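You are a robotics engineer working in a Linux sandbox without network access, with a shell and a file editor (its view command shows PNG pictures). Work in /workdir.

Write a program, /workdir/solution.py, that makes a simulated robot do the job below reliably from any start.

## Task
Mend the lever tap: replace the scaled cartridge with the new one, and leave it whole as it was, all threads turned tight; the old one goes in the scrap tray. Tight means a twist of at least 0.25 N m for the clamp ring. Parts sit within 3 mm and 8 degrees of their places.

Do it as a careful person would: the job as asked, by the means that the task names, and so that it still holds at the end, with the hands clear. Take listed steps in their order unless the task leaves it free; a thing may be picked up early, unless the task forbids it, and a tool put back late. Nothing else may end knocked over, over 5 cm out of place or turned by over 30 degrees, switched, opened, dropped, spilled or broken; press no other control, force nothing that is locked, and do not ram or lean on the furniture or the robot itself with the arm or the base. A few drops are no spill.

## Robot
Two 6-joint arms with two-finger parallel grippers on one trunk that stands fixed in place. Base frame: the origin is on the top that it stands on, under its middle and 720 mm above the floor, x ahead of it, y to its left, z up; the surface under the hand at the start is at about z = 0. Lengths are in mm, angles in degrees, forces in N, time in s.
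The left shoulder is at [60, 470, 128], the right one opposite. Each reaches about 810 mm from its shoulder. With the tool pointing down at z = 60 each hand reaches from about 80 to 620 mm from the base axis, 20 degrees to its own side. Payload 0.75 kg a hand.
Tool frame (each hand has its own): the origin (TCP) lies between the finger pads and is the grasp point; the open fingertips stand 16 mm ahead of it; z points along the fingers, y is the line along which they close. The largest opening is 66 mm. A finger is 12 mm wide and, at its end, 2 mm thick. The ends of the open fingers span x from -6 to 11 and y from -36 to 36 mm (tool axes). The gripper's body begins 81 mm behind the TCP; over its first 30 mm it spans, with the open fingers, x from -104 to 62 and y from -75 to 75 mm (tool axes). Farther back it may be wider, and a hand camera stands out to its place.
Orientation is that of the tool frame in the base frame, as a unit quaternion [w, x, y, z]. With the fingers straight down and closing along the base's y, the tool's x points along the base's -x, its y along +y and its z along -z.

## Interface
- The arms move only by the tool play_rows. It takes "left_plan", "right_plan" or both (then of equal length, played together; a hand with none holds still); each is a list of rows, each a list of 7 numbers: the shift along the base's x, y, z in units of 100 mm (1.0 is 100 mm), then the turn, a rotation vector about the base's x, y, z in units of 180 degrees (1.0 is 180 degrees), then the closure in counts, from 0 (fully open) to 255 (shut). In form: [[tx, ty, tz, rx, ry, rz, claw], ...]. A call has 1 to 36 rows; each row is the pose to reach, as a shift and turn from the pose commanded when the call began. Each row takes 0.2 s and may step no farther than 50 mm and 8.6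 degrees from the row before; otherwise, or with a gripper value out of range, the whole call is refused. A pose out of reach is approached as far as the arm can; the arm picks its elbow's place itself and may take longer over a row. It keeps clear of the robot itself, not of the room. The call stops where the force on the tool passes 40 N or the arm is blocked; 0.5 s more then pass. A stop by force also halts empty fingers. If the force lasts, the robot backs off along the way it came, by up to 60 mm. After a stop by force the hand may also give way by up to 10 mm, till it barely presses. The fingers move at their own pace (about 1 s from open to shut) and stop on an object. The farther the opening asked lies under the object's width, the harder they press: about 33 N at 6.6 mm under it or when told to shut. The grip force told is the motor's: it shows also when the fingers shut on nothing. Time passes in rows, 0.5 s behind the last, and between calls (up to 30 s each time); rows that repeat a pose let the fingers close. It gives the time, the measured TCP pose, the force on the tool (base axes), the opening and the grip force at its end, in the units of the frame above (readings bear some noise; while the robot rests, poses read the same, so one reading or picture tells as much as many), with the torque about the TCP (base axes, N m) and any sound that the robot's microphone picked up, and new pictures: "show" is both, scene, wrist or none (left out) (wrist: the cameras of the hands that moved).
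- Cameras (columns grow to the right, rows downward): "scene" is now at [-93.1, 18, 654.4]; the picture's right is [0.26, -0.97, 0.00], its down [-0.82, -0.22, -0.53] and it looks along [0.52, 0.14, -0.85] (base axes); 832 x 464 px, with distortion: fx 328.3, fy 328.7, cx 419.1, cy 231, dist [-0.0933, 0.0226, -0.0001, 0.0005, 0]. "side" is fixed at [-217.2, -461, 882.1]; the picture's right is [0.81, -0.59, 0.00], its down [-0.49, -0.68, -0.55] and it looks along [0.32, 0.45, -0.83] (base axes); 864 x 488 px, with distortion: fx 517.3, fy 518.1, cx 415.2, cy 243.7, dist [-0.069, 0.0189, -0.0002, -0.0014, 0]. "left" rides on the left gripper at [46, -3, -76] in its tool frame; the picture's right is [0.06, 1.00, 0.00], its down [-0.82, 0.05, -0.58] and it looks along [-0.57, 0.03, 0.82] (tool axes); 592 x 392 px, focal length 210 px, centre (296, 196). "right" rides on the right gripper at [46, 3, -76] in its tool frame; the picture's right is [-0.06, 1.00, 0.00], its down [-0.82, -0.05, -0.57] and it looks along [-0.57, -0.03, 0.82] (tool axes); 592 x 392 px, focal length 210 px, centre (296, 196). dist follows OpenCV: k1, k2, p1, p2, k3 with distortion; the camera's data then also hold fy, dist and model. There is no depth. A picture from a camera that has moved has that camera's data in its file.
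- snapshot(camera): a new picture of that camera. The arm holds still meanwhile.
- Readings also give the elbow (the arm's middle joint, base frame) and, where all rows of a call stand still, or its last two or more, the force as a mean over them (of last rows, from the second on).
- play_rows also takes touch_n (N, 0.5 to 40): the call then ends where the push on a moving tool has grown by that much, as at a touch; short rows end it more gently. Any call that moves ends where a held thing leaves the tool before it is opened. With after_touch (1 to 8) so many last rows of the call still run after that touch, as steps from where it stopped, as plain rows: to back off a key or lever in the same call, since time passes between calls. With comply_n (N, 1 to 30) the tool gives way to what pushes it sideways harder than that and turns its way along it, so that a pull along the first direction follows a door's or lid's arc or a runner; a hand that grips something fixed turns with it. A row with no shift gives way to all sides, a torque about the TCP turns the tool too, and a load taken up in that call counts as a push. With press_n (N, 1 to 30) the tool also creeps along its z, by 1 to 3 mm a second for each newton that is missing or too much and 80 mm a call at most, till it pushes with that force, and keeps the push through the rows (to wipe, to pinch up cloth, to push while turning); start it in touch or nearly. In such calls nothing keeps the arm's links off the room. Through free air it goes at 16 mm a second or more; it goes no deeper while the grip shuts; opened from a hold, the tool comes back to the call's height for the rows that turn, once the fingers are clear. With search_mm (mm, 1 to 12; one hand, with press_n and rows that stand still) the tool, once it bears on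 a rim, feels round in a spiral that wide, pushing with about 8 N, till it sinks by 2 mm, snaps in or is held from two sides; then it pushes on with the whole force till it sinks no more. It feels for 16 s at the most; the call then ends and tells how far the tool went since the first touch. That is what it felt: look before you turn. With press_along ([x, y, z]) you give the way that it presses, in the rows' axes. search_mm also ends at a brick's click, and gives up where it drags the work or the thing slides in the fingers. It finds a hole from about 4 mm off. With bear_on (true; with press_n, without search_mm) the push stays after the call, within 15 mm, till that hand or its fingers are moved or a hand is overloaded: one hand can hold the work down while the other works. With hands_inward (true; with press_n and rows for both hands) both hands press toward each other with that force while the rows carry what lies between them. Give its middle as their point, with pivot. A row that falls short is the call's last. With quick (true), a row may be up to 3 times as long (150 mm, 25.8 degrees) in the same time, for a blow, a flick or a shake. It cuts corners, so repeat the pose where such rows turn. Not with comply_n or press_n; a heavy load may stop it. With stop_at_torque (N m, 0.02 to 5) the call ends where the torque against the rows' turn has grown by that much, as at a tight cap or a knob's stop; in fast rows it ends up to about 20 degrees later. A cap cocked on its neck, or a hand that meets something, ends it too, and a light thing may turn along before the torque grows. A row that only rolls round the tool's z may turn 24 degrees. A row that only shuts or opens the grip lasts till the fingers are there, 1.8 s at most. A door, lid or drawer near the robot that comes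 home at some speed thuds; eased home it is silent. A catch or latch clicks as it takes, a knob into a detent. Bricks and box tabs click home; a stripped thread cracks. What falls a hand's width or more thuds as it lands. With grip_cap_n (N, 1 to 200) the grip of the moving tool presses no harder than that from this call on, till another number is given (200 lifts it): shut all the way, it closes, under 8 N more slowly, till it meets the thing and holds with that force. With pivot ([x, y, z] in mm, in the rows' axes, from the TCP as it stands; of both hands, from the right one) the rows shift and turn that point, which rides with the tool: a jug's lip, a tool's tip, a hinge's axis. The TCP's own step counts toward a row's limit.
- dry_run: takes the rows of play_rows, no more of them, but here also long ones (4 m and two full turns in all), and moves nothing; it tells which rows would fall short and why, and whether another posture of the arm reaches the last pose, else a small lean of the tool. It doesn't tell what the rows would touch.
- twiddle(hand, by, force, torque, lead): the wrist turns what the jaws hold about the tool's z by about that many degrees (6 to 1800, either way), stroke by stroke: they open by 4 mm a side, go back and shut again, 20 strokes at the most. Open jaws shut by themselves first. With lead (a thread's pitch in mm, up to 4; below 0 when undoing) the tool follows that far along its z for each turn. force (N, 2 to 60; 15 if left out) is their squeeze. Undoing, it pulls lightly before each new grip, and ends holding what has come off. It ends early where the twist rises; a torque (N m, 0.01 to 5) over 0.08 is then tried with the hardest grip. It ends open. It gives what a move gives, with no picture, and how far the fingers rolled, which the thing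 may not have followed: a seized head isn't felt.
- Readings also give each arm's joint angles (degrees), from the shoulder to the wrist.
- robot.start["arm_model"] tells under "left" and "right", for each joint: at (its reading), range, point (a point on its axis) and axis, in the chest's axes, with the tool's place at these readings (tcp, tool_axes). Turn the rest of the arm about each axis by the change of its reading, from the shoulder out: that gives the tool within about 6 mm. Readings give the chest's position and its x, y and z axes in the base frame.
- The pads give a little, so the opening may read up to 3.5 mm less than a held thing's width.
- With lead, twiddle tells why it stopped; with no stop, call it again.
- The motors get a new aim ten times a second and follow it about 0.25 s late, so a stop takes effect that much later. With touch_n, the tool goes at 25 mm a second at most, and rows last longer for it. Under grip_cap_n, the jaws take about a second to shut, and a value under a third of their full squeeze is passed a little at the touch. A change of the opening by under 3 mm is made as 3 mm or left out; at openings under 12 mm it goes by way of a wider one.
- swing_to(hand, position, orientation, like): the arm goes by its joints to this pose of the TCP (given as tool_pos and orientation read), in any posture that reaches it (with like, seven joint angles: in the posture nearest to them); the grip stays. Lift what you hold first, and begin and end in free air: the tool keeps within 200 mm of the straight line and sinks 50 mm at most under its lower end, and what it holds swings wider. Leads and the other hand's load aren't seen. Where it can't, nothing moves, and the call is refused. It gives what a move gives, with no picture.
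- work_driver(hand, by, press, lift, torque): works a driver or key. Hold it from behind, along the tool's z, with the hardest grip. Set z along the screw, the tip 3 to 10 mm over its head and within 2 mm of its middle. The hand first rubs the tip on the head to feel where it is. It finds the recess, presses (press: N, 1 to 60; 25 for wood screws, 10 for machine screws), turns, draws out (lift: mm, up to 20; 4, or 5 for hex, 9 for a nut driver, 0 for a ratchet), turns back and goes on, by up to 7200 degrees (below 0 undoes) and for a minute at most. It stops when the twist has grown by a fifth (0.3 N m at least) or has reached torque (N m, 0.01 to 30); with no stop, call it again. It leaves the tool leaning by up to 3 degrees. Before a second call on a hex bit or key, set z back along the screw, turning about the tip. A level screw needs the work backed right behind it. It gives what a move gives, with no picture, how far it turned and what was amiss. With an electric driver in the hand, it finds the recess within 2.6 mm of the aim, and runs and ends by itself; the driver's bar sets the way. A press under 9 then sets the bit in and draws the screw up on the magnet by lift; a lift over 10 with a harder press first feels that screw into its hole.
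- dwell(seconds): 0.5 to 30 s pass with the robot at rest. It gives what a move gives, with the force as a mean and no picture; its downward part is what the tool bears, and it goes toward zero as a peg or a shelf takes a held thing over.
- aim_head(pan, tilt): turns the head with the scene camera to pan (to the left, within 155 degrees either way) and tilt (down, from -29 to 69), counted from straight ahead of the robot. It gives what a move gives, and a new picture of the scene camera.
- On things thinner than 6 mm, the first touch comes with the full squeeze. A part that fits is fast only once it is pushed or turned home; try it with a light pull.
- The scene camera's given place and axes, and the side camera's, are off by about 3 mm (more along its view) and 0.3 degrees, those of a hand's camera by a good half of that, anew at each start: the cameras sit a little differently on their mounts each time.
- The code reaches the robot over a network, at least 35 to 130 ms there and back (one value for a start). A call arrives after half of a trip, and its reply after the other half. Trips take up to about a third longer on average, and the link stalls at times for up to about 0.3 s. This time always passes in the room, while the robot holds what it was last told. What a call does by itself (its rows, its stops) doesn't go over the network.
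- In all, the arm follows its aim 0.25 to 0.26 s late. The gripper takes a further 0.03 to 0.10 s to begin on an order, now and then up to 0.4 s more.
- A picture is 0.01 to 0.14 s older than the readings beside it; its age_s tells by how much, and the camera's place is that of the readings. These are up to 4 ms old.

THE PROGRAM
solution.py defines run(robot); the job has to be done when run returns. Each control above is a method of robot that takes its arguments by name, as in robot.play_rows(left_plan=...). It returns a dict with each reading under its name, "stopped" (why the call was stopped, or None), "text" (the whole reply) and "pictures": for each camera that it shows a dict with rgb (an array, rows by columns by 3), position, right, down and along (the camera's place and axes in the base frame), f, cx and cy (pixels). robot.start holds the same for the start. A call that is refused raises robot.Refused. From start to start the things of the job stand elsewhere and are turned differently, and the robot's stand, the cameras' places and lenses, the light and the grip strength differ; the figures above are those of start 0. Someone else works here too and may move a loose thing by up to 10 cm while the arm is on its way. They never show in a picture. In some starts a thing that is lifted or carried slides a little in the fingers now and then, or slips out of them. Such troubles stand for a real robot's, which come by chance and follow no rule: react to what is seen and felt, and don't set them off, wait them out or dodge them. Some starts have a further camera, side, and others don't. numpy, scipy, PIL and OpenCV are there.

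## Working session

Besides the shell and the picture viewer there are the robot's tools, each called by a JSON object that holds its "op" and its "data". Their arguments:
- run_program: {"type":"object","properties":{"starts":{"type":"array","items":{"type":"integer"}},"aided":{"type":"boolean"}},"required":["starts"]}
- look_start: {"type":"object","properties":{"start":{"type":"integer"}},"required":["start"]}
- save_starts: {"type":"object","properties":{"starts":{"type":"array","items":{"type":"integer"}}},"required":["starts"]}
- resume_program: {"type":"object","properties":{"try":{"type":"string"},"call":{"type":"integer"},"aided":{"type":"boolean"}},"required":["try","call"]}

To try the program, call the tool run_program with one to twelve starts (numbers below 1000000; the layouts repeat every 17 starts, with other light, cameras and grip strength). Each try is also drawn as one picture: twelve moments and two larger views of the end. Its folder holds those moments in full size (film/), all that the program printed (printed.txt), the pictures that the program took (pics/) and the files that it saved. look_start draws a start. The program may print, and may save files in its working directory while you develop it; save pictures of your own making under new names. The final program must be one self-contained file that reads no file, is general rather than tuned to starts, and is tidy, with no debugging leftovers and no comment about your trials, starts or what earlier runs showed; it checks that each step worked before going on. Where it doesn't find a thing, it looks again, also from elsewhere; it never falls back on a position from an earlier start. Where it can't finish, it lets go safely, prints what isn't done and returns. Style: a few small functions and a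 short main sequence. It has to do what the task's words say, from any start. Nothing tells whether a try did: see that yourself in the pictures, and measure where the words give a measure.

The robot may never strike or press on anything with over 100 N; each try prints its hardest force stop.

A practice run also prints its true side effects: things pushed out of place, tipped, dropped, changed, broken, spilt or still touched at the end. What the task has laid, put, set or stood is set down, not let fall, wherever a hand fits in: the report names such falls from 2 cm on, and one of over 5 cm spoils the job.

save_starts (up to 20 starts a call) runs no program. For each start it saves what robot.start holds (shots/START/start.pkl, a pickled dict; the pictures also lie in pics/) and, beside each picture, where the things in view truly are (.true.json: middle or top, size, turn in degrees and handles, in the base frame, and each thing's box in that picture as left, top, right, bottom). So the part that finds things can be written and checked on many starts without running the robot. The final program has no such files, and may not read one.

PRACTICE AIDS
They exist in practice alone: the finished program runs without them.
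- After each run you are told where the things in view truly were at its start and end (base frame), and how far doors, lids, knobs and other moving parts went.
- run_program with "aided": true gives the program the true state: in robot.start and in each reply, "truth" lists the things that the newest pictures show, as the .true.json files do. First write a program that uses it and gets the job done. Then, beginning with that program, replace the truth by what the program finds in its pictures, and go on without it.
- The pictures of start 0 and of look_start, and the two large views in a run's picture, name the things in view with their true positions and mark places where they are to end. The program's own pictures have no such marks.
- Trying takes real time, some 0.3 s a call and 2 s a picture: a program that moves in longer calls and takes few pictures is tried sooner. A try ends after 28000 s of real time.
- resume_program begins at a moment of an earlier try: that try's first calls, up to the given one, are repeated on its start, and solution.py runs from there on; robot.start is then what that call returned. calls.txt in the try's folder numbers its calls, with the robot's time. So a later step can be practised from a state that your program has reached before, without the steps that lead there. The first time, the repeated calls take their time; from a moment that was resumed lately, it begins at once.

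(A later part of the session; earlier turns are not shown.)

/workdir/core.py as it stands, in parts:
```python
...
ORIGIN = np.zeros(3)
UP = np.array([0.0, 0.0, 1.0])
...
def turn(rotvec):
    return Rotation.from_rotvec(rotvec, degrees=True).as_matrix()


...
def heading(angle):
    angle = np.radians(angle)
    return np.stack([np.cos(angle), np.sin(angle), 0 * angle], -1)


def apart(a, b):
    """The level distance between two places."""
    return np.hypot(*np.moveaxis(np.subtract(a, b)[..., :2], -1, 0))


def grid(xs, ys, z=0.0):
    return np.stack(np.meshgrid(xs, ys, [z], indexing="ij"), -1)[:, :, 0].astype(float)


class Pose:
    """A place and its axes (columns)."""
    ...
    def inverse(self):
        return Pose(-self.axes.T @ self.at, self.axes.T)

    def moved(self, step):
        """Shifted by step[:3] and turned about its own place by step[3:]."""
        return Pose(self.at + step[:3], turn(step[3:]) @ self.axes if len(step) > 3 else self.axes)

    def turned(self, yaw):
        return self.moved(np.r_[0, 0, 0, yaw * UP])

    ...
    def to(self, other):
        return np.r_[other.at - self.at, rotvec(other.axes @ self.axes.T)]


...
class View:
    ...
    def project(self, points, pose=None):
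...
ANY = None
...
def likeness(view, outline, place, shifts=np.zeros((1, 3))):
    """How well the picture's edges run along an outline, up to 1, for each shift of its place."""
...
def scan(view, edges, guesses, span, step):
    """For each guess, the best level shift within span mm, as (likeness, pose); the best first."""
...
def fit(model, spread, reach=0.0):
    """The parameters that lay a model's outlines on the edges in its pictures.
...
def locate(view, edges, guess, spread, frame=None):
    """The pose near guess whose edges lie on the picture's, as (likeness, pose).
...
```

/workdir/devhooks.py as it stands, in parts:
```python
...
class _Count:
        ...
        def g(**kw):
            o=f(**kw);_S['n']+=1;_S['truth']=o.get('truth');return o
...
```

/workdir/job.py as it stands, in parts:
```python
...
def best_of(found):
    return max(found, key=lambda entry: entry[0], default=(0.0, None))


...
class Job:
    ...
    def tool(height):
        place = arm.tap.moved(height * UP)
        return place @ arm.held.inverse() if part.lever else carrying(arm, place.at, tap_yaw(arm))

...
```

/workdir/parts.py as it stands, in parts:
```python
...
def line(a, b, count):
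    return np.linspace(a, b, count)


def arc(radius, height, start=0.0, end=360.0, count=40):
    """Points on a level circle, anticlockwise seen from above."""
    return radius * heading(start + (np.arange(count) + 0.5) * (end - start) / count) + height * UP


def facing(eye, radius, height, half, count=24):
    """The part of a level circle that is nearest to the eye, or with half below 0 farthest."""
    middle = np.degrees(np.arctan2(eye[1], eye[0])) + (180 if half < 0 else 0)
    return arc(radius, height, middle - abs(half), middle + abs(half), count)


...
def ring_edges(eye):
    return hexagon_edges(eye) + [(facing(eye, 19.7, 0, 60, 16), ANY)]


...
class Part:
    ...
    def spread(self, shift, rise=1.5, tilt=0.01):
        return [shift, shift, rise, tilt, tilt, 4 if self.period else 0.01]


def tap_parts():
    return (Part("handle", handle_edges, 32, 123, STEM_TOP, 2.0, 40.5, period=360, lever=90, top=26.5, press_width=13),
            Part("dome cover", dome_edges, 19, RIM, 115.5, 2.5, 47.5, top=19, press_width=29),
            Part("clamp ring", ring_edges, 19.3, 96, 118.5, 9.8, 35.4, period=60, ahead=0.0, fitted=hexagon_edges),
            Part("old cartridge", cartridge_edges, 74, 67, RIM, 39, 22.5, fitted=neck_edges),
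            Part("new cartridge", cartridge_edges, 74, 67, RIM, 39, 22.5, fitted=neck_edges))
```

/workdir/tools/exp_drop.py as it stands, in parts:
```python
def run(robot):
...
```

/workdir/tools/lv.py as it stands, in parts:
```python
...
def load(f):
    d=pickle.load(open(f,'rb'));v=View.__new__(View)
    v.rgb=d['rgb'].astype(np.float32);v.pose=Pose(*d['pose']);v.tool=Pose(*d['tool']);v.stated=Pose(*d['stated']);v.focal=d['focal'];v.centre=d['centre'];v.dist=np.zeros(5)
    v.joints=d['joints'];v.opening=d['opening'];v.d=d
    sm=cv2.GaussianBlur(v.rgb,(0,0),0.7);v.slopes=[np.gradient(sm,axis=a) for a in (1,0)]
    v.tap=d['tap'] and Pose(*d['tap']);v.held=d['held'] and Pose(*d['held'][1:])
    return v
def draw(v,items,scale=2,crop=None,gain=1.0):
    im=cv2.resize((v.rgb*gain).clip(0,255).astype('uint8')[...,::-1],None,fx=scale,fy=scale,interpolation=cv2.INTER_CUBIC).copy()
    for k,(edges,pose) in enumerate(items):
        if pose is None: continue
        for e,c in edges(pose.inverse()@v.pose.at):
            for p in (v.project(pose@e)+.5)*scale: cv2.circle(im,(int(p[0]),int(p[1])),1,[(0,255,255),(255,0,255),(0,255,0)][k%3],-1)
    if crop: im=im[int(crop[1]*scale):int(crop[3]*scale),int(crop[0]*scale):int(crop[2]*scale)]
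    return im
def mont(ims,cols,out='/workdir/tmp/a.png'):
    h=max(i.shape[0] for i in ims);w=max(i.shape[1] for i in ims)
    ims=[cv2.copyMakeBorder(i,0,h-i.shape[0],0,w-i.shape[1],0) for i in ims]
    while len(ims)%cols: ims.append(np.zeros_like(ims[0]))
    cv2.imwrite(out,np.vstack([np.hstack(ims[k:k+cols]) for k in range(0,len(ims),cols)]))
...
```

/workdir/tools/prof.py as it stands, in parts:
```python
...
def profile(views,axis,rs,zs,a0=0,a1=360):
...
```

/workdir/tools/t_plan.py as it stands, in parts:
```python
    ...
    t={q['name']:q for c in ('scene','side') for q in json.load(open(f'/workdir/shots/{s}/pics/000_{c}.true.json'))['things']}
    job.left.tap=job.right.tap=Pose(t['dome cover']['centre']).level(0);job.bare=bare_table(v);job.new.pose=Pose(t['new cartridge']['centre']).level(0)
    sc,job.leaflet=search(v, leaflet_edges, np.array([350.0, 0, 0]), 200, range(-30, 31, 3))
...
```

View /workdir/tmp/a.png

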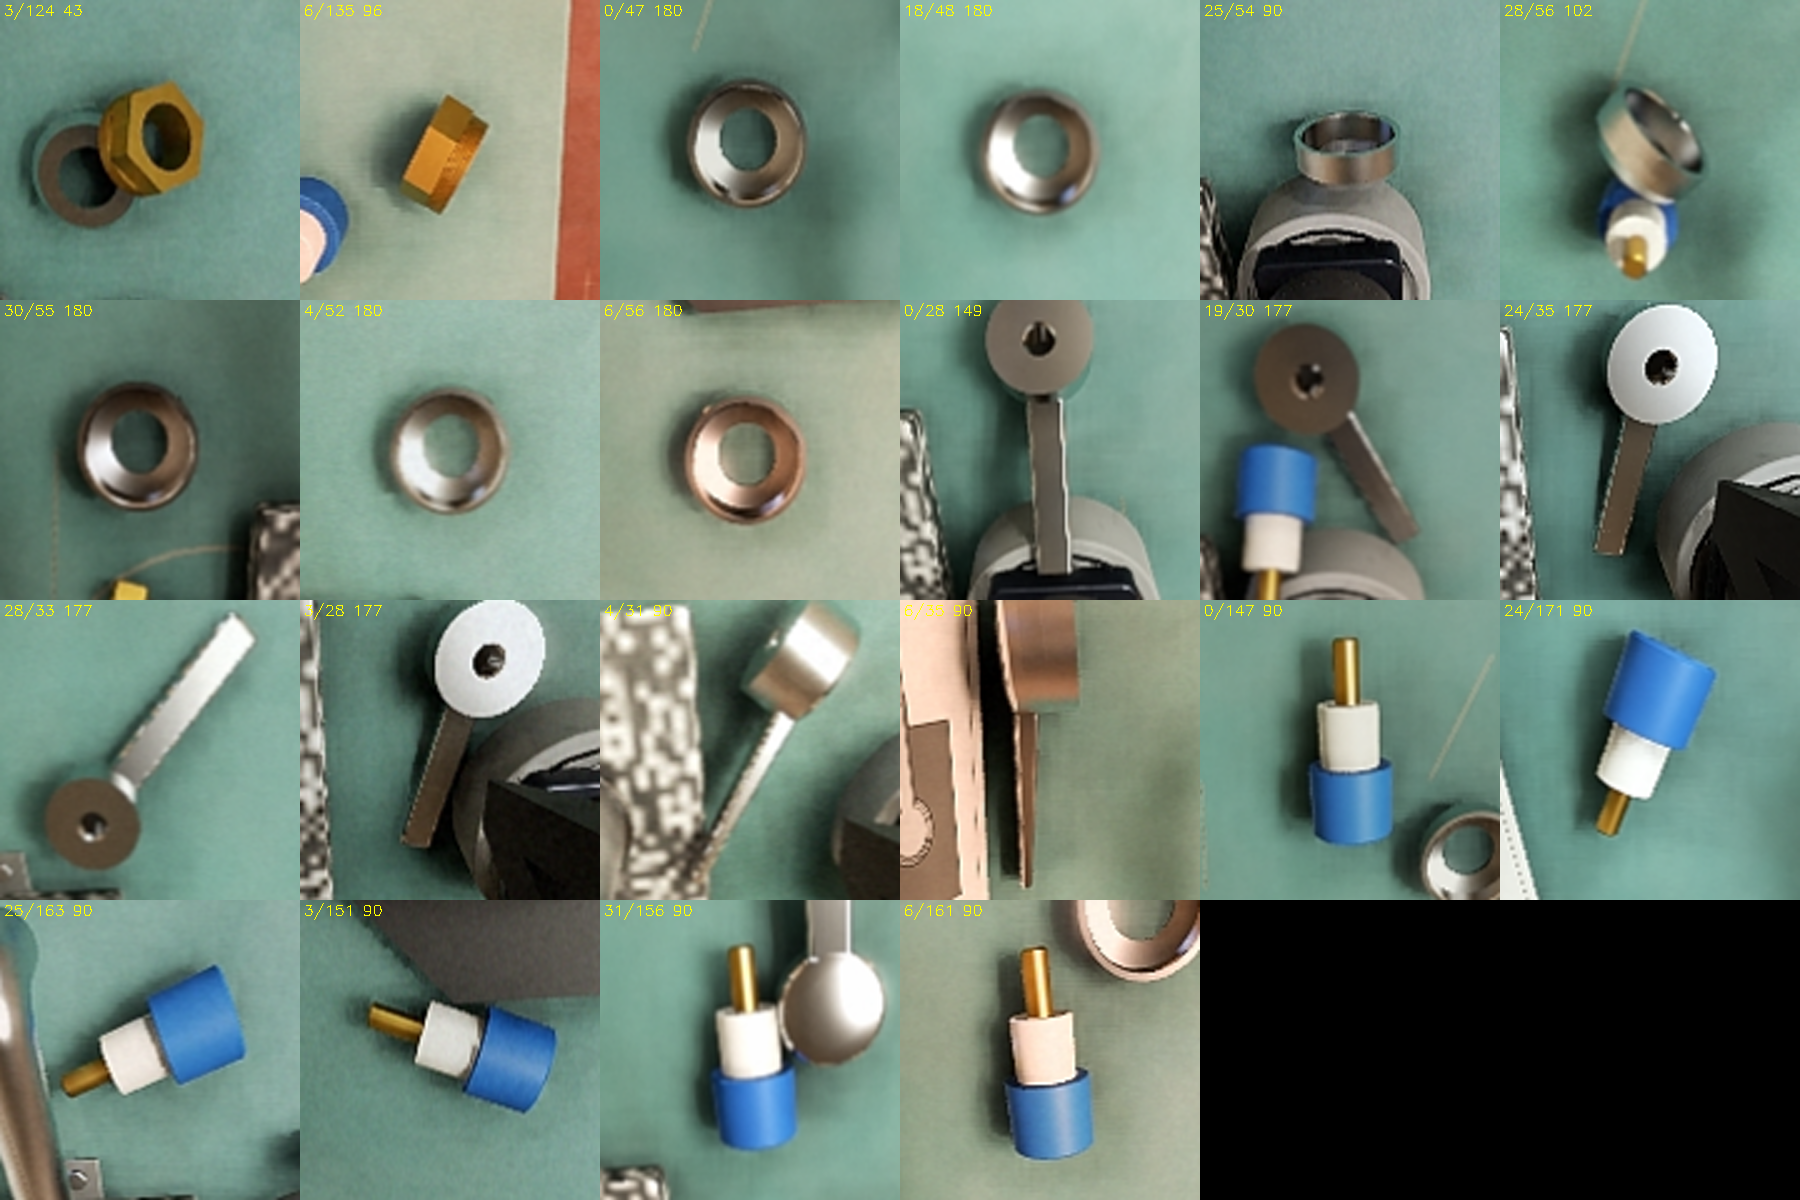

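```bash
cd /workdir && cat > tools/gen.py <<'E'
from lv import *
def turned_edges(profile):
    corners = np.array(profile, float)
    section = np.zeros((400, 400), np.uint8)
    section = cv2.erode(cv2.fillPoly(section, [np.int32(4 * corners + [0, 8])], 1), np.ones((5, 5)))
    def edges(eye):
        strokes = [arc(r, z, count=int(12 + 1.2 * r)) for r, z in profile if r]
        for (r, z), (s, t) in zip(profile, profile[1:]):
            if r == s and r < apart(eye, ORIGIN):
                sides = np.degrees(np.arctan2(eye[1], eye[0]) + np.array([1, -1]) * np.arccos(r / apart(eye, ORIGIN)))
                strokes += [line(at + z * UP, at + t * UP, int(abs(z - t) / 2.5) + 2)[1:-1] for at in r * heading(sides)]
        seen = []
        for stroke in strokes:
            way = (eye - stroke) / np.linalg.norm(eye - stroke, axis=1, keepdims=True)
            rays = stroke[:, None] + np.arange(1, 60, 0.7)[:, None] * way[:, None]
            places = np.int32(4 * np.stack([rays[..., 2] + 2, apart(rays, ORIGIN)])).clip(0, 399)
            hidden = np.flatnonzero(section[tuple(places)].any(1))
            runs = [run[k > 0:] for k, run in enumerate(np.split(stroke, hidden))]
            seen += [(run, ANY) for run in runs if len(run) > 2]
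        return seen
    return edges
CART=turned_edges([(0,74),(4.3,74),(4.3,51.2),(12,51.2),(12,28.3),(17.5,28.3),(17.5,0),(0,0)])
DOME=turned_edges([(12.5,19),(20.8,19),(24.25,13.4),(24.25,0),(22.4,0),(22.4,11)])
RING=turned_edges([(12.3,19.3),(19.5,19.3),(19.5,0),(12.3,0)])
HUB=turned_edges([(0,26.5),(19.4,24.5),(21,22),(21,0),(4.8,0),(4.8,18),(0,18)])
def HANDLE(eye):
    return HUB(eye)+[(line([x,-80,z+4.2],[x,-25,z],16),ANY) for x,z in ((7.6,24 if eye[2]>24 else 19),(-7.6,24 if eye[2]>24 else 19))]
GEN={'new cartridge':CART,'old cartridge':CART,'dome cover':DOME,'clamp ring':RING,'handle':HANDLE}
E
cat > tools/q.py <<'E'
from gen import *
import glob,re,time
P={p.name:p for p in tap_parts()};S={}
for d in sorted(glob.glob('/workdir/runs/027_start*')):
    for l in open(d+'/log.txt'):
        m=re.match(r'#(\d+) (sight|held) (\D+) ([\d.]+) \[(.*?)\] (\S+)',l)
        if m and float(m[4])>.5:
            v=load(d+'/v%03d.pkl'%int(m[1]));p=P[m[3]]
            if m[2]=='sight': g=Pose(np.array(m[5].split(),float)).turned(float(m[6]));a=(p.spread(2),)
            else: g=v.tool@v.held;a=(np.array([2, 0.15, 2.5, 0.3, 2.5, 3 if p.lever else 0.2]),v.tool@Pose([4,0,11]))
            s0,p0=locate(v,p.edges,g,*a);s1,p1=locate(v,GEN[p.name],g,*a)
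            S.setdefault((m[2],p.name),[]).append([s0,s1,*(v.tool.inverse()@p0).to(v.tool.inverse()@p1)[[0,1,2,4]]])
np.set_printoptions(precision=2)
for k,v in sorted(S.items()): v=np.array(v);print(k,len(v),v.mean(0),v.std(0),v.min(0)[:2])
E
cd tools && time python3 q.py
```

```text
('held', 'clamp ring') 11 [ 0.68  0.4   0.37  0.06 -0.99 -0.56] [0.04 0.03 0.15 0.11 0.3  0.95] [0.6  0.36]
('held', 'dome cover') 12 [ 0.8   0.73  0.06  0.   -0.02  0.18] [0.04 0.02 0.06 0.03 0.04 0.13] [0.73 0.68]
('held', 'handle') 10 [ 0.54  0.52 -0.05 -0.01  0.04  1.04] [0.03 0.05 0.8  0.07 0.91 1.18] [0.52 0.4 ]
('held', 'new cartridge') 11 [ 0.77  0.74  0.11 -0.07 -0.37 -0.14] [0.02 0.01 0.04 0.08 0.21 0.14] [0.73 0.72]
('sight', 'clamp ring') 23 [ 0.92  0.69 -0.03  0.07  0.23 -0.  ] [0.02 0.07 0.31 0.15 0.92 0.  ] [0.88 0.58]
('sight', 'dome cover') 23 [ 0.73  0.72  0.06 -0.01 -0.19  0.  ] [0.03 0.03 0.03 0.03 0.22 0.  ] [0.65 0.66]
('sight', 'handle') 22 [ 0.65  0.67 -0.74 -0.07  2.02 -0.  ] [0.02 0.02 0.62 0.46 1.3  0.  ] [0.62 0.63]
('sight', 'new cartridge') 12 [ 0.87  0.83  0.09  0.07 -0.12  0.  ] [0.03 0.03 0.13 0.1  0.49 0.  ] [0.78 0.75]
('sight', 'old cartridge') 12 [ 0.7   0.6   0.01 -0.05  0.2   0.  ] [0.04 0.03 0.05 0.07 0.18 0.  ] [0.6  0.52]
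real	0m11.317s
user	0m19.893s
sys	0m0.268s
```

```bash
cd /workdir && cat >> tools/gen.py <<'E'
def RING2(eye): return ring_edges(eye) if eye[2]>apart(eye,ORIGIN)*.3+19 else RING(eye)
GEN['clamp ring']=RING2
def st(rv,z,c,step,roll=0): 
    a=turn(rv)@turn([0,0,roll]);p=Pose(-a@np.array(c,float)*[1,1,0]+z*UP,a)
    return [Pose(ORIGIN).turned(y)@p for y in np.arange(0,*step)]
C=[0,0,37];D=[0,0,9];H=[0,-30,18]
ST={'new cartridge':[st([0,0,0],0,C,(1,1)),st([90,0,0],17.5,C,(360,10))],
'dome cover':[st([0,0,0],0,D,(1,1)),st([90,0,0],24.25,D,(360,12)),st([180,0,0],19,D,(1,1))],
'clamp ring':[st([0,0,0],0,D,(60,10)),st([90,0,0],19.5,D,(360,12)),st([180,0,0],19.3,D,(1,1))],
'handle':[st([0,0,0],0,H,(360,8)),st([0,90,0],21,H,(360,8),8.7),st([0,-90,0],21,H,(360,8),-8.7),st([177,0,0],26.5,H,(360,8))]}
def search2(view,edges,around,radius,stances,step=2):
    steps = np.arange(-radius, radius + 1, 50)
    guesses = [s.moved(around + offset) for offset in grid(steps, steps).reshape(-1, 3) for s in stances]
    found = scan(view, edges, guesses, 26, step)
    out=[]
    for _,pose in found[:4]:
        sc,pose=locate(view, edges, pose, [2, 2, 0.5, 0.01, 0.01, 4],Pose(pose.at))
        out.append((sc,pose))
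    return best_of(out)
E
cat > tools/q.py <<'E'
from gen import *
import glob,re,time
from multiprocessing import Pool
cv2.setNumThreads(1)
def job(a):
    d,name,n=a
    v=load(d+'/v%03d.pkl'%n);t=[q for q in v.d['truth'] or [] if q['name'].endswith(name)]
    if not(t and t[0]['centre'][2]>0): return
    t=t[0];t0=time.time();c=np.array(t['centre'],float)
    R=[search2(v,GEN[name],c*[1,1,0]+[11,-13,0],50,s,3) for s in ST[name]]
    k=int(np.argmax([r[0] for r in R]));p=R[k][1]
    mid=p@{'handle':[0,-37,16],'new cartridge':[0,0,37]}.get(name,[0,0,9.5])
    print(d.split('start')[1],n,name[:5],'tilt',t['tilt'],'->',k,' '.join('%.2f'%r[0] for r in R),(mid-c).round(),'%.0fs'%(time.time()-t0),flush=True)
A=[]
for d in sorted(glob.glob('/workdir/runs/028_start*')):
    last={}
    for l in open(d+'/log.txt'):
        m=re.match(r'#(\d+) LOOK (.*)',l)
        if m: last.setdefault(m[2],int(m[1]))
    A+=[(d,k,n) for k,n in last.items()]
with Pool(2) as p: p.map(job,sorted(A,key=lambda a:a[1]),1)
E
cd tools && time OMP_NUM_THREADS=1 OPENBLAS_NUM_THREADS=1 python3 q.py
```

```text
19 138 clamp tilt 0 -> 0 0.91 0.40 0.79 [-4. -2. -0.] 2s
0 121 clamp tilt 0 -> 0 0.95 0.40 0.80 [ 1. -4. -0.] 2s
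24 145 clamp tilt 0 -> 0 0.95 0.41 0.84 [ 6.  2. -0.] 3s
28 137 clamp tilt 0 -> 0 0.90 0.40 0.82 [ 0. -0. -1.] 3s
3 124 clamp tilt 43 -> 0 0.63 0.52 0.49 [ -3.  -3. -10.] 2s
30 131 clamp tilt 0 -> 0 0.94 0.38 0.80 [ 4. -1. -0.] 2s
31 129 clamp tilt 0 -> 0 0.95 0.38 0.82 [-0. -3. -0.] 2s
4 134 clamp tilt 0 -> 0 0.94 0.42 0.79 [ 0.  0. -1.] 2s
6 135 clamp tilt 96 -> 1 0.52 0.78 0.49 [4. 2. 1.] 2s
0 47 dome  tilt 180 -> 2 0.52 0.29 0.71 [ 1. -2. -1.] 3s
18 48 dome  tilt 180 -> 2 0.57 0.30 0.71 [ 4.  1. -1.] 3s
19 52 dome  tilt 0 -> 0 0.71 0.27 0.55 [-3.  1. -0.] 3s
25 54 dome  tilt 90 -> 1 0.27 0.55 0.34 [ 1.  1. -1.] 3s
28 56 dome  tilt 102 -> 1 0.32 0.43 0.29 [19. 10. -1.] 3s
3 48 dome  tilt 0 -> 0 0.77 0.24 0.55 [-1. -3. -0.] 3s
30 55 dome  tilt 180 -> 2 0.54 0.34 0.71 [ 5. -1. -0.] 3s
31 53 dome  tilt 0 -> 0 0.78 0.25 0.63 [ 1. -4. -1.] 3s
4 52 dome  tilt 180 -> 2 0.57 0.28 0.67 [-1.  1. -1.] 3s
6 56 dome  tilt 180 -> 2 0.57 0.54 0.71 [ 2.  4. -0.] 3s
0 28 handl tilt 149 -> 3 0.64 0.44 0.54 0.67 [  2.  -5. -27.] 15s
19 30 handl tilt 177 -> 0 0.64 0.45 0.54 0.56 [-2.  0.  3.] 15s
24 35 handl tilt 177 -> 0 0.64 0.37 0.41 0.62 [10.  0.  3.] 14s
26 31 handl tilt 0 -> 0 0.69 0.42 0.49 0.50 [ 4. -2. -0.] 14s
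28 33 handl tilt 177 -> 0 0.71 0.41 0.39 0.61 [4. 0. 3.] 14s
3 28 handl tilt 177 -> 3 0.63 0.37 0.43 0.69 [-2. -3. -4.] 15s
30 32 handl tilt 0 -> 0 0.66 0.31 0.45 0.48 [ 4. -3.  0.] 12s
31 30 handl tilt 0 -> 0 0.65 0.51 0.61 0.47 [-2.  0. -0.] 13s
4 31 handl tilt 90 -> 2 0.46 0.50 0.54 0.46 [ 36.  19. -10.] 13s
6 35 handl tilt 90 -> 2 0.37 0.55 0.60 0.37 [30. 58. -1.] 13s
0 147 new c tilt 90 -> 1 0.31 0.70 [ 0. -2. -1.] 3s
24 171 new c tilt 90 -> 1 0.38 0.75 [ 5. -0. -0.] 3s
25 163 new c tilt 90 -> 1 0.25 0.78 [ 2.  1. -0.] 3s
3 151 new c tilt 90 -> 1 0.23 0.70 [-2. -2. -0.] 3s
30 154 new c tilt 0 -> 0 0.78 0.26 [ 4. -2.  0.] 3s
31 156 new c tilt 90 -> 1 0.29 0.66 [ 0. -1. -1.] 3s
4 160 new c tilt 0 -> 0 0.81 0.28 [1. 0. 0.] 3s
6 161 new c tilt 90 -> 1 0.43 0.71 [ 2.  2. -1.] 3s
real	1m48.937s
user	3m33.791s
sys	0m0.244s
```

```bash
cd /workdir && cat > tools/q.py <<'E'
from gen import *
ims=[]
for s,n,k in ((28,33,3),(19,30,3),(3,28,3),(4,31,1),(6,35,1),(6,35,2),(31,30,0),(30,32,0)):
    v=load('/workdir/runs/028_start%d/v%03d.pkl'%(s,n));t=[q for q in v.d['truth'] if q['name'].endswith('handle')][0];c=np.array(t['centre'],float)
    sc,p=search2(v,HANDLE,c*[1,1,0],0,ST['handle'][k],2);u=v.project(c)
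    ims.append(draw(v,[(HANDLE,p)],3,(max(u[0]-75,0),max(u[1]-75,0),u[0]+75,u[1]+75)));print(s,sc,t)
mont(ims,4)
E
cd tools && python3 q.py | cut -c1-260
```

```text
28 0.6096314934489605 {'name': 'tap handle', 'centre': [45.0, -169.0, 13.0], 'size': [116.0, 42.0, 32.0], 'yaw': -134.0, 'tilt': 177, 'foot_top_z': [-6.0, 32.0]}
19 0.5563647292349666 {'name': 'tap handle', 'centre': [-14.0, -95.0, 13.0], 'size': [116.0, 42.0, 32.0], 'yaw': 117.0, 'tilt': 177, 'foot_top_z': [-6.0, 32.0]}
3 0.7213334194905515 {'name': 'tap handle', 'centre': [55.0, -36.0, 13.0], 'size': [116.0, 42.0, 32.0], 'yaw': 77.0, 'tilt': 177, 'foot_top_z': [-6.0, 32.0]}
4 0.4880811126724228 {'name': 'tap handle', 'centre': [93.0, -49.0, 25.0], 'size': [116.0, 42.0, 32.0], 'yaw': 51.0, 'tilt': 90, 'foot_top_z': [-2.0, 53.0]}
6 0.5234682833902536 {'name': 'tap handle', 'centre': [284.0, -211.0, 16.0], 'size': [116.0, 42.0, 32.0], 'yaw': 92.0, 'tilt': 90, 'foot_top_z': [-13.0, 44.0]}
6 0.6441406158108408 {'name': 'tap handle', 'centre': [284.0, -211.0, 16.0], 'size': [116.0, 42.0, 32.0], 'yaw': 92.0, 'tilt': 90, 'foot_top_z': [-13.0, 44.0]}
31 0.6522408706312809 {'name': 'tap handle', 'centre': [36.0, -204.0, 16.0], 'size': [116.0, 42.0, 32.0], 'yaw': -87.0, 'tilt': 0, 'foot_top_z': [0.0, 32.0]}
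30 0.6155184573319925 {'name': 'tap handle', 'centre': [-42.0, -139.0, 16.0], 'size': [116.0, 42.0, 32.0], 'yaw': -108.0, 'tilt': 0, 'foot_top_z': [0.0, 32.0]}
```

View /workdir/tmp/a.png

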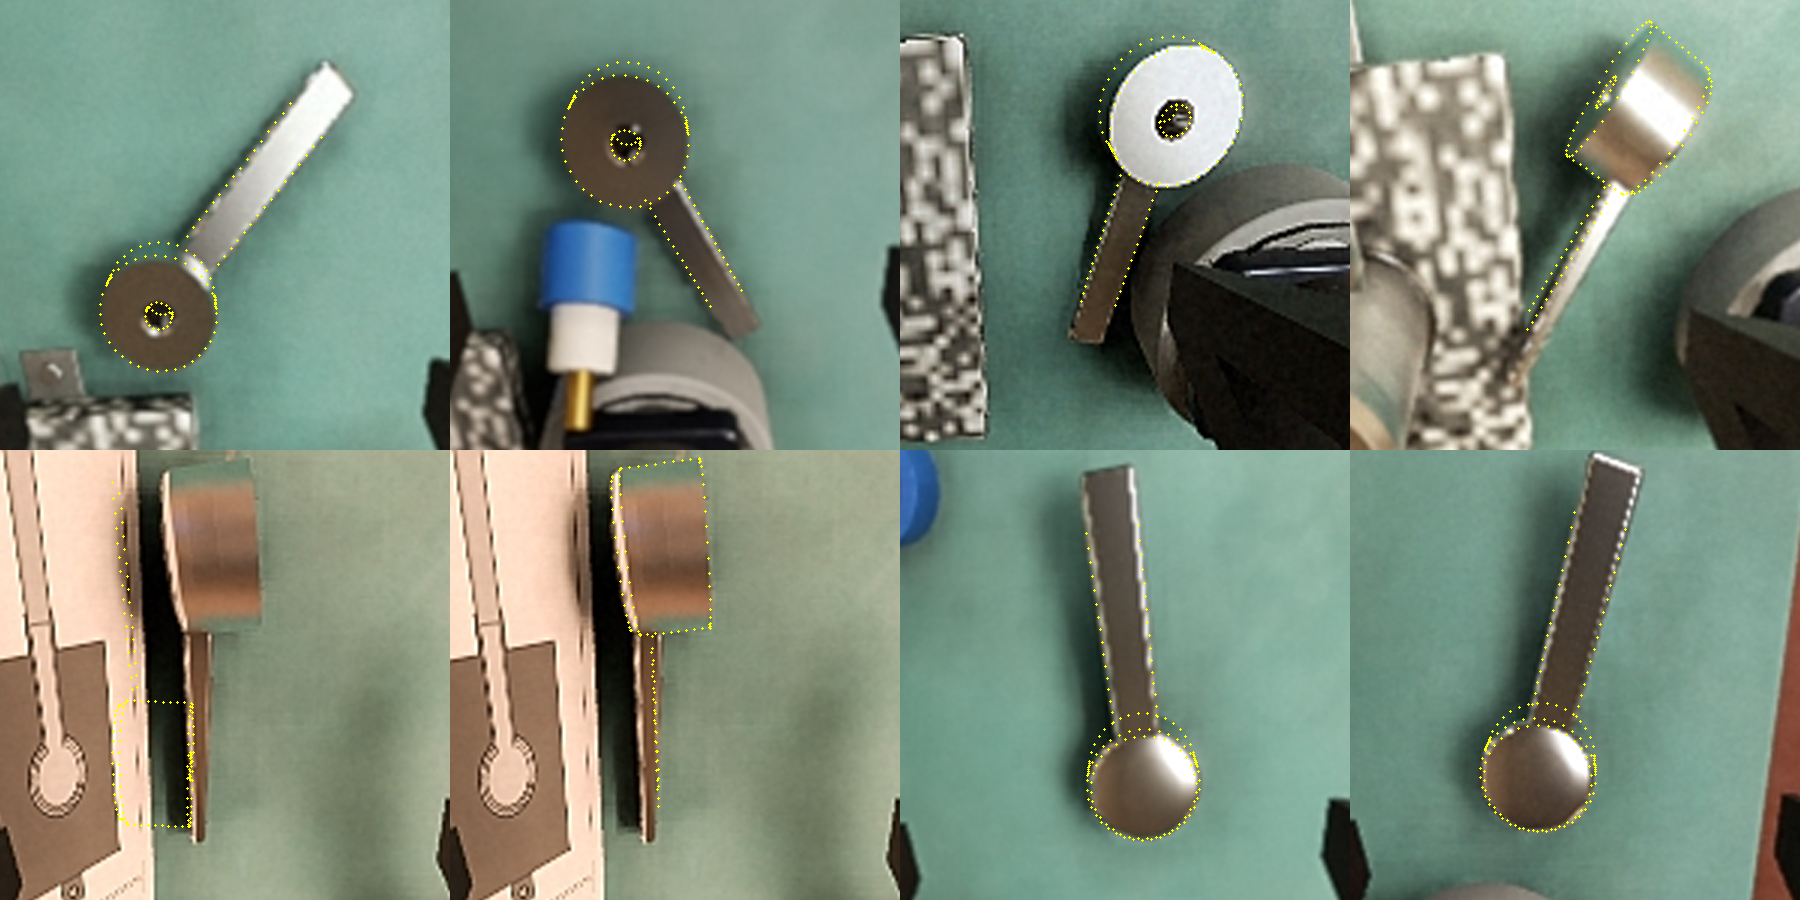

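```bash
cd /workdir && cat > tools/q.py <<'E'
from gen import *
import glob,re
np.set_printoptions(precision=2)
def model(x):
    r,top,hz,hole,w,z0,z1,th,L=np.array([19.4,24.5,22,6.3,7.6,24,29.4,5,95])+x
    def edges(eye):
        E=[(arc(r,top,-60,240),ANY)] if eye[2]>top else [(arc(21,0),ANY),(arc(hole,0,count=24),ANY)]
        a,b=np.array([0,-26,z0]),np.array([0,-L,z1])
        if eye[2]>top:
            E+=[(facing(eye,21,0,70,16),ANY)]
        else: a,b=a-th*UP,b-th*UP
        W=np.array([w,0,0])
        return E+[(line(a+W,b+W,16),ANY),(line(a-W,b-W,16),ANY),(line(b-.8*W,b+.8*W,6),ANY)]
    return edges
V=[]
for s,n,k in ((28,33,3),(19,30,3),(3,28,3),(24,35,3),(31,30,0),(30,32,0),(26,31,0)):
  for dn in (0,3,2,4):
    try: v=load('/workdir/runs/028_start%d/v%03d.pkl'%(s,n+dn))
    except: continue
    t=[q for q in v.d['truth'] if q['name'].endswith('handle')]
    if not t: continue
    c=np.array(t[0]['centre'],float)
    sc,p=search2(v,model(np.zeros(9)),c*[1,1,0],0,ST['handle'][k],2);print(s,n+dn,round(sc,2))
    if sc>.5: V.append((v,p))
x=np.zeros(9)
for it in range(3):
    def m(y): return [(v,v.project(p@e),c) for v,p in V for e,c in model(x+y)(p.inverse()@v.pose.at)]
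    x=x+fit(m,[1,1,.1,1,1,1.5,2,2,3])
    R=[locate(v,model(x),p,[1,1,1,.01,.01,2],Pose(p.at)) for v,p in V];V=[(v,r[1]) for (v,_),r in zip(V,R)]
    print(np.array([19.4,24.5,22,6.3,7.6,24,29.4,5,95])+x,np.array([r[0] for r in R]))
E
cd tools && python3 q.py | tail -3
```

```text
[19.69 23.77 22.    6.41  7.61 23.87 29.43  5.18 94.08] [0.69 0.68 0.51 0.6  0.84 0.84 0.83 0.69 0.67 0.71 0.66 0.68 0.62 0.71]
[19.83 23.5  22.    6.4   7.64 23.45 29.82  5.38 93.95] [0.69 0.68 0.51 0.6  0.84 0.85 0.84 0.7  0.68 0.71 0.67 0.69 0.63 0.72]
[19.85 23.49 22.    6.4   7.65 23.33 29.84  5.46 93.95] [0.69 0.68 0.51 0.6  0.85 0.85 0.84 0.7  0.68 0.71 0.67 0.69 0.63 0.72]
```

```bash
cd /workdir && cat >> tools/gen.py <<'E'
HUB=turned_edges([(0,26.5),(20,23.5),(21,21),(21,0),(6.4,0),(0,6)])
def HANDLE(eye):
    lever=[(line([x,-92,z+6.3],[x,-26,z],14),ANY) for x in (7.6,-7.6) for z in (23.4,18) if (eye[2]>24)==(z>20) or x*eye[0]>0.3*7.6*np.linalg.norm(eye)]
    return HUB(eye)+lever
GEN['handle']=HANDLE
E
cat > tools/q.py <<'E'
from gen import *
import glob,re,time
from multiprocessing import Pool
cv2.setNumThreads(1)
def job(a):
    d,name,n=a
    v=load(d+'/v%03d.pkl'%n);t=[q for q in v.d['truth'] or [] if q['name'].endswith(name)]
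    if not(t and t[0]['centre'][2]>0): return
    t=t[0];t0=time.time();c=np.array(t['centre'],float)
    R=[search2(v,GEN[name],c*[1,1,0]+[5,-7,0],0,s,2) for s in ST[name]]
    k=int(np.argmax([r[0] for r in R]));p=R[k][1]
    mid=p@{'handle':[0,-37,16],'new cartridge':[0,0,37]}.get(name,[0,0,9.5])
    print(d.split('start')[1],n,name[:5],'tilt',t['tilt'],'->',k,' '.join('%.2f'%r[0] for r in R),(mid-c).round(),'hole %.2f'%likeness(v,[(arc(6.4,0,count=24),ANY)],R[3][1])[0],flush=True)
A=[]
for d in sorted(glob.glob('/workdir/runs/028_start*')):
    for l in open(d+'/log.txt'):
        m=re.match(r'#(\d+) LOOK (handle)',l)
        if m: A.append((d,m[2],int(m[1])))
with Pool(2) as p: p.map(job,sorted(A,key=lambda a:a[1]),1)
P={p.name:p for p in tap_parts()};S={}
for d in sorted(glob.glob('/workdir/runs/027_start*')):
    for l in open(d+'/log.txt'):
        m=re.match(r'#(\d+) (sight|held|inspect) (handle) ([\d.]+) \[(.*?)\] (\S+)',l)
        if m and float(m[4])>.5:
            v=load(d+'/v%03d.pkl'%int(m[1]));p=P[m[3]]
            if m[2]=='sight': g=Pose(np.array(m[5].split(),float)).turned(float(m[6]));a=(p.spread(2),)
            elif m[2]=='inspect': g=v.tap@Pose(123*UP);a=(p.spread(1.5,2),)
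            else: g=v.tool@v.held;a=(np.array([2, 0.15, 2.5, 0.3, 2.5, 3 if p.lever else 0.2]),v.tool@Pose([4,0,11]))
            s0,p0=locate(v,p.edges,g,*a);s1,p1=locate(v,GEN[p.name],g,*a)
            S.setdefault((m[2],p.name),[]).append([s0,s1,*p0.to(p1)[[0,1,2,3]],*g.to(p1)[[1,2]]])
np.set_printoptions(precision=2)
for k,v in sorted(S.items()): v=np.array(v);print(k,len(v),v.mean(0),v.std(0),v.min(0)[:2])
E
cd tools && time OMP_NUM_THREADS=1 OPENBLAS_NUM_THREADS=1 python3 q.py
```

```text
0 28 handl tilt 149 -> 3 0.70 0.42 0.39 0.73 [  2.  -5. -27.] hole 0.71
0 31 handl tilt 149 -> 0 0.67 0.40 0.28 0.59 [  4.  -2. -20.] hole 0.65
19 30 handl tilt 177 -> 0 0.66 0.33 0.36 0.59 [-2.  0.  3.] hole 0.16
19 33 handl tilt 177 -> 3 0.60 0.32 0.31 0.61 [-0. -0. -5.] hole 0.40
24 35 handl tilt 177 -> 3 0.69 0.34 0.37 0.82 [ 6. -1. -4.] hole 0.97
24 38 handl tilt 177 -> 3 0.53 0.33 0.37 0.75 [ 6. -1. -4.] hole 0.53
26 31 handl tilt 0 -> 0 0.66 0.38 0.45 0.49 [ 4. -2. -0.] hole 0.08
26 34 handl tilt 0 -> 0 0.66 0.35 0.48 0.49 [ 3. -2. -1.] hole -0.05
28 33 handl tilt 177 -> 0 0.73 0.36 0.37 0.69 [3. 0. 3.] hole 0.63
28 36 handl tilt 177 -> 0 0.68 0.41 0.45 0.63 [3. 2. 3.] hole 0.65
3 28 handl tilt 177 -> 3 0.69 0.32 0.35 0.79 [-2. -4. -4.] hole 0.98
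3 31 handl tilt 177 -> 3 0.53 0.31 0.36 0.85 [-1. -4. -4.] hole 0.97
30 32 handl tilt 0 -> 0 0.64 0.33 0.42 0.51 [ 5. -2. -0.] hole 0.06
30 35 handl tilt 0 -> 0 0.66 0.35 0.41 0.47 [ 6. -3. -0.] hole -0.01
31 30 handl tilt 0 -> 0 0.68 0.33 0.53 0.48 [-1.  0. -0.] hole 0.04
31 33 handl tilt 0 -> 0 0.68 0.35 0.36 0.42 [-2.  1. -0.] hole 0.03
4 31 handl tilt 90 -> 1 0.43 0.48 0.41 0.46 [ -2.   1. -10.] hole 0.17
4 34 handl tilt 90 -> 1 0.36 0.51 0.28 0.44 [ -1.   1. -10.] hole 0.18
6 35 handl tilt 90 -> 2 0.40 0.54 0.61 0.32 [ 5.  1. -0.] hole 0.14
6 38 handl tilt 90 -> 2 0.48 0.41 0.51 0.36 [4. 0. 0.] hole 0.20
('held', 'handle') 10 [ 0.54  0.47  0.02 -0.1  -0.02 -3.   -0.15  0.83] [0.03 0.04 0.13 0.56 0.63 1.65 0.72 0.75] [0.52 0.4 ]
('inspect', 'handle') 32 [ 0.63  0.59 -0.12  0.56  0.62 -0.    0.79 -1.06] [0.03 0.03 0.21 0.26 0.94 0.   0.51 0.84] [0.58 0.51]
('sight', 'handle') 22 [ 0.65  0.66  0.29  1.31 -2.64 -0.    1.29 -2.55] [0.02 0.03 0.36 0.55 1.71 0.   0.41 1.41] [0.62 0.61]
real	0m39.053s
user	1m11.190s
sys	0m0.236s
```

```bash
cd /workdir && ls runs/028_start3/pics | grep scene | tr '\n' ' '; cat runs/028_start3/pics/$(ls runs/028_start3/pics | grep 'scene.*json' | head -1); echo; head -4 runs/028_start3/calls.txt; grep -n "snapshot\|aim" runs/028_start3/calls.txt | head -12 | tr '\n' ';'
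```

```text
000_scene.json 000_scene.png 004_scene.json 004_scene.png 032_scene.json 032_scene.png 057_scene.json 057_scene.png 148_scene.json 148_scene.png 178_scene.json 178_scene.png {"position": [-97.2, 6.9, 648.2], "right": [0.1092, -0.994, 0.0], "down": [-0.8856, -0.0973, -0.4541], "along": [0.4514, 0.0496, -0.8909], "f": 342.9, "cx": 419.1, "cy": 231.0, "fy": 343.4, "dist": [-0.0933, 0.0226, -0.0001, 0.0005, 0], "model": "radial", "age_s": 0.046}
1 4.2 s play_rows
2 8.2 s play_rows
3 9.4 s aim_head
4 20.9 s play_rows
3:3 9.4 s aim_head;5:5 21.0 s snapshot;7:7 22.4 s snapshot;9:9 24.7 s snapshot;11:11 26.8 s snapshot;14:14 30.3 s snapshot;25:25 49.4 s snapshot;28:28 53.6 s snapshot;31:31 57.1 s snapshot;33:33 60.5 s snapshot;45:45 81.4 s snapshot;48:48 85.7 s snapshot;
```

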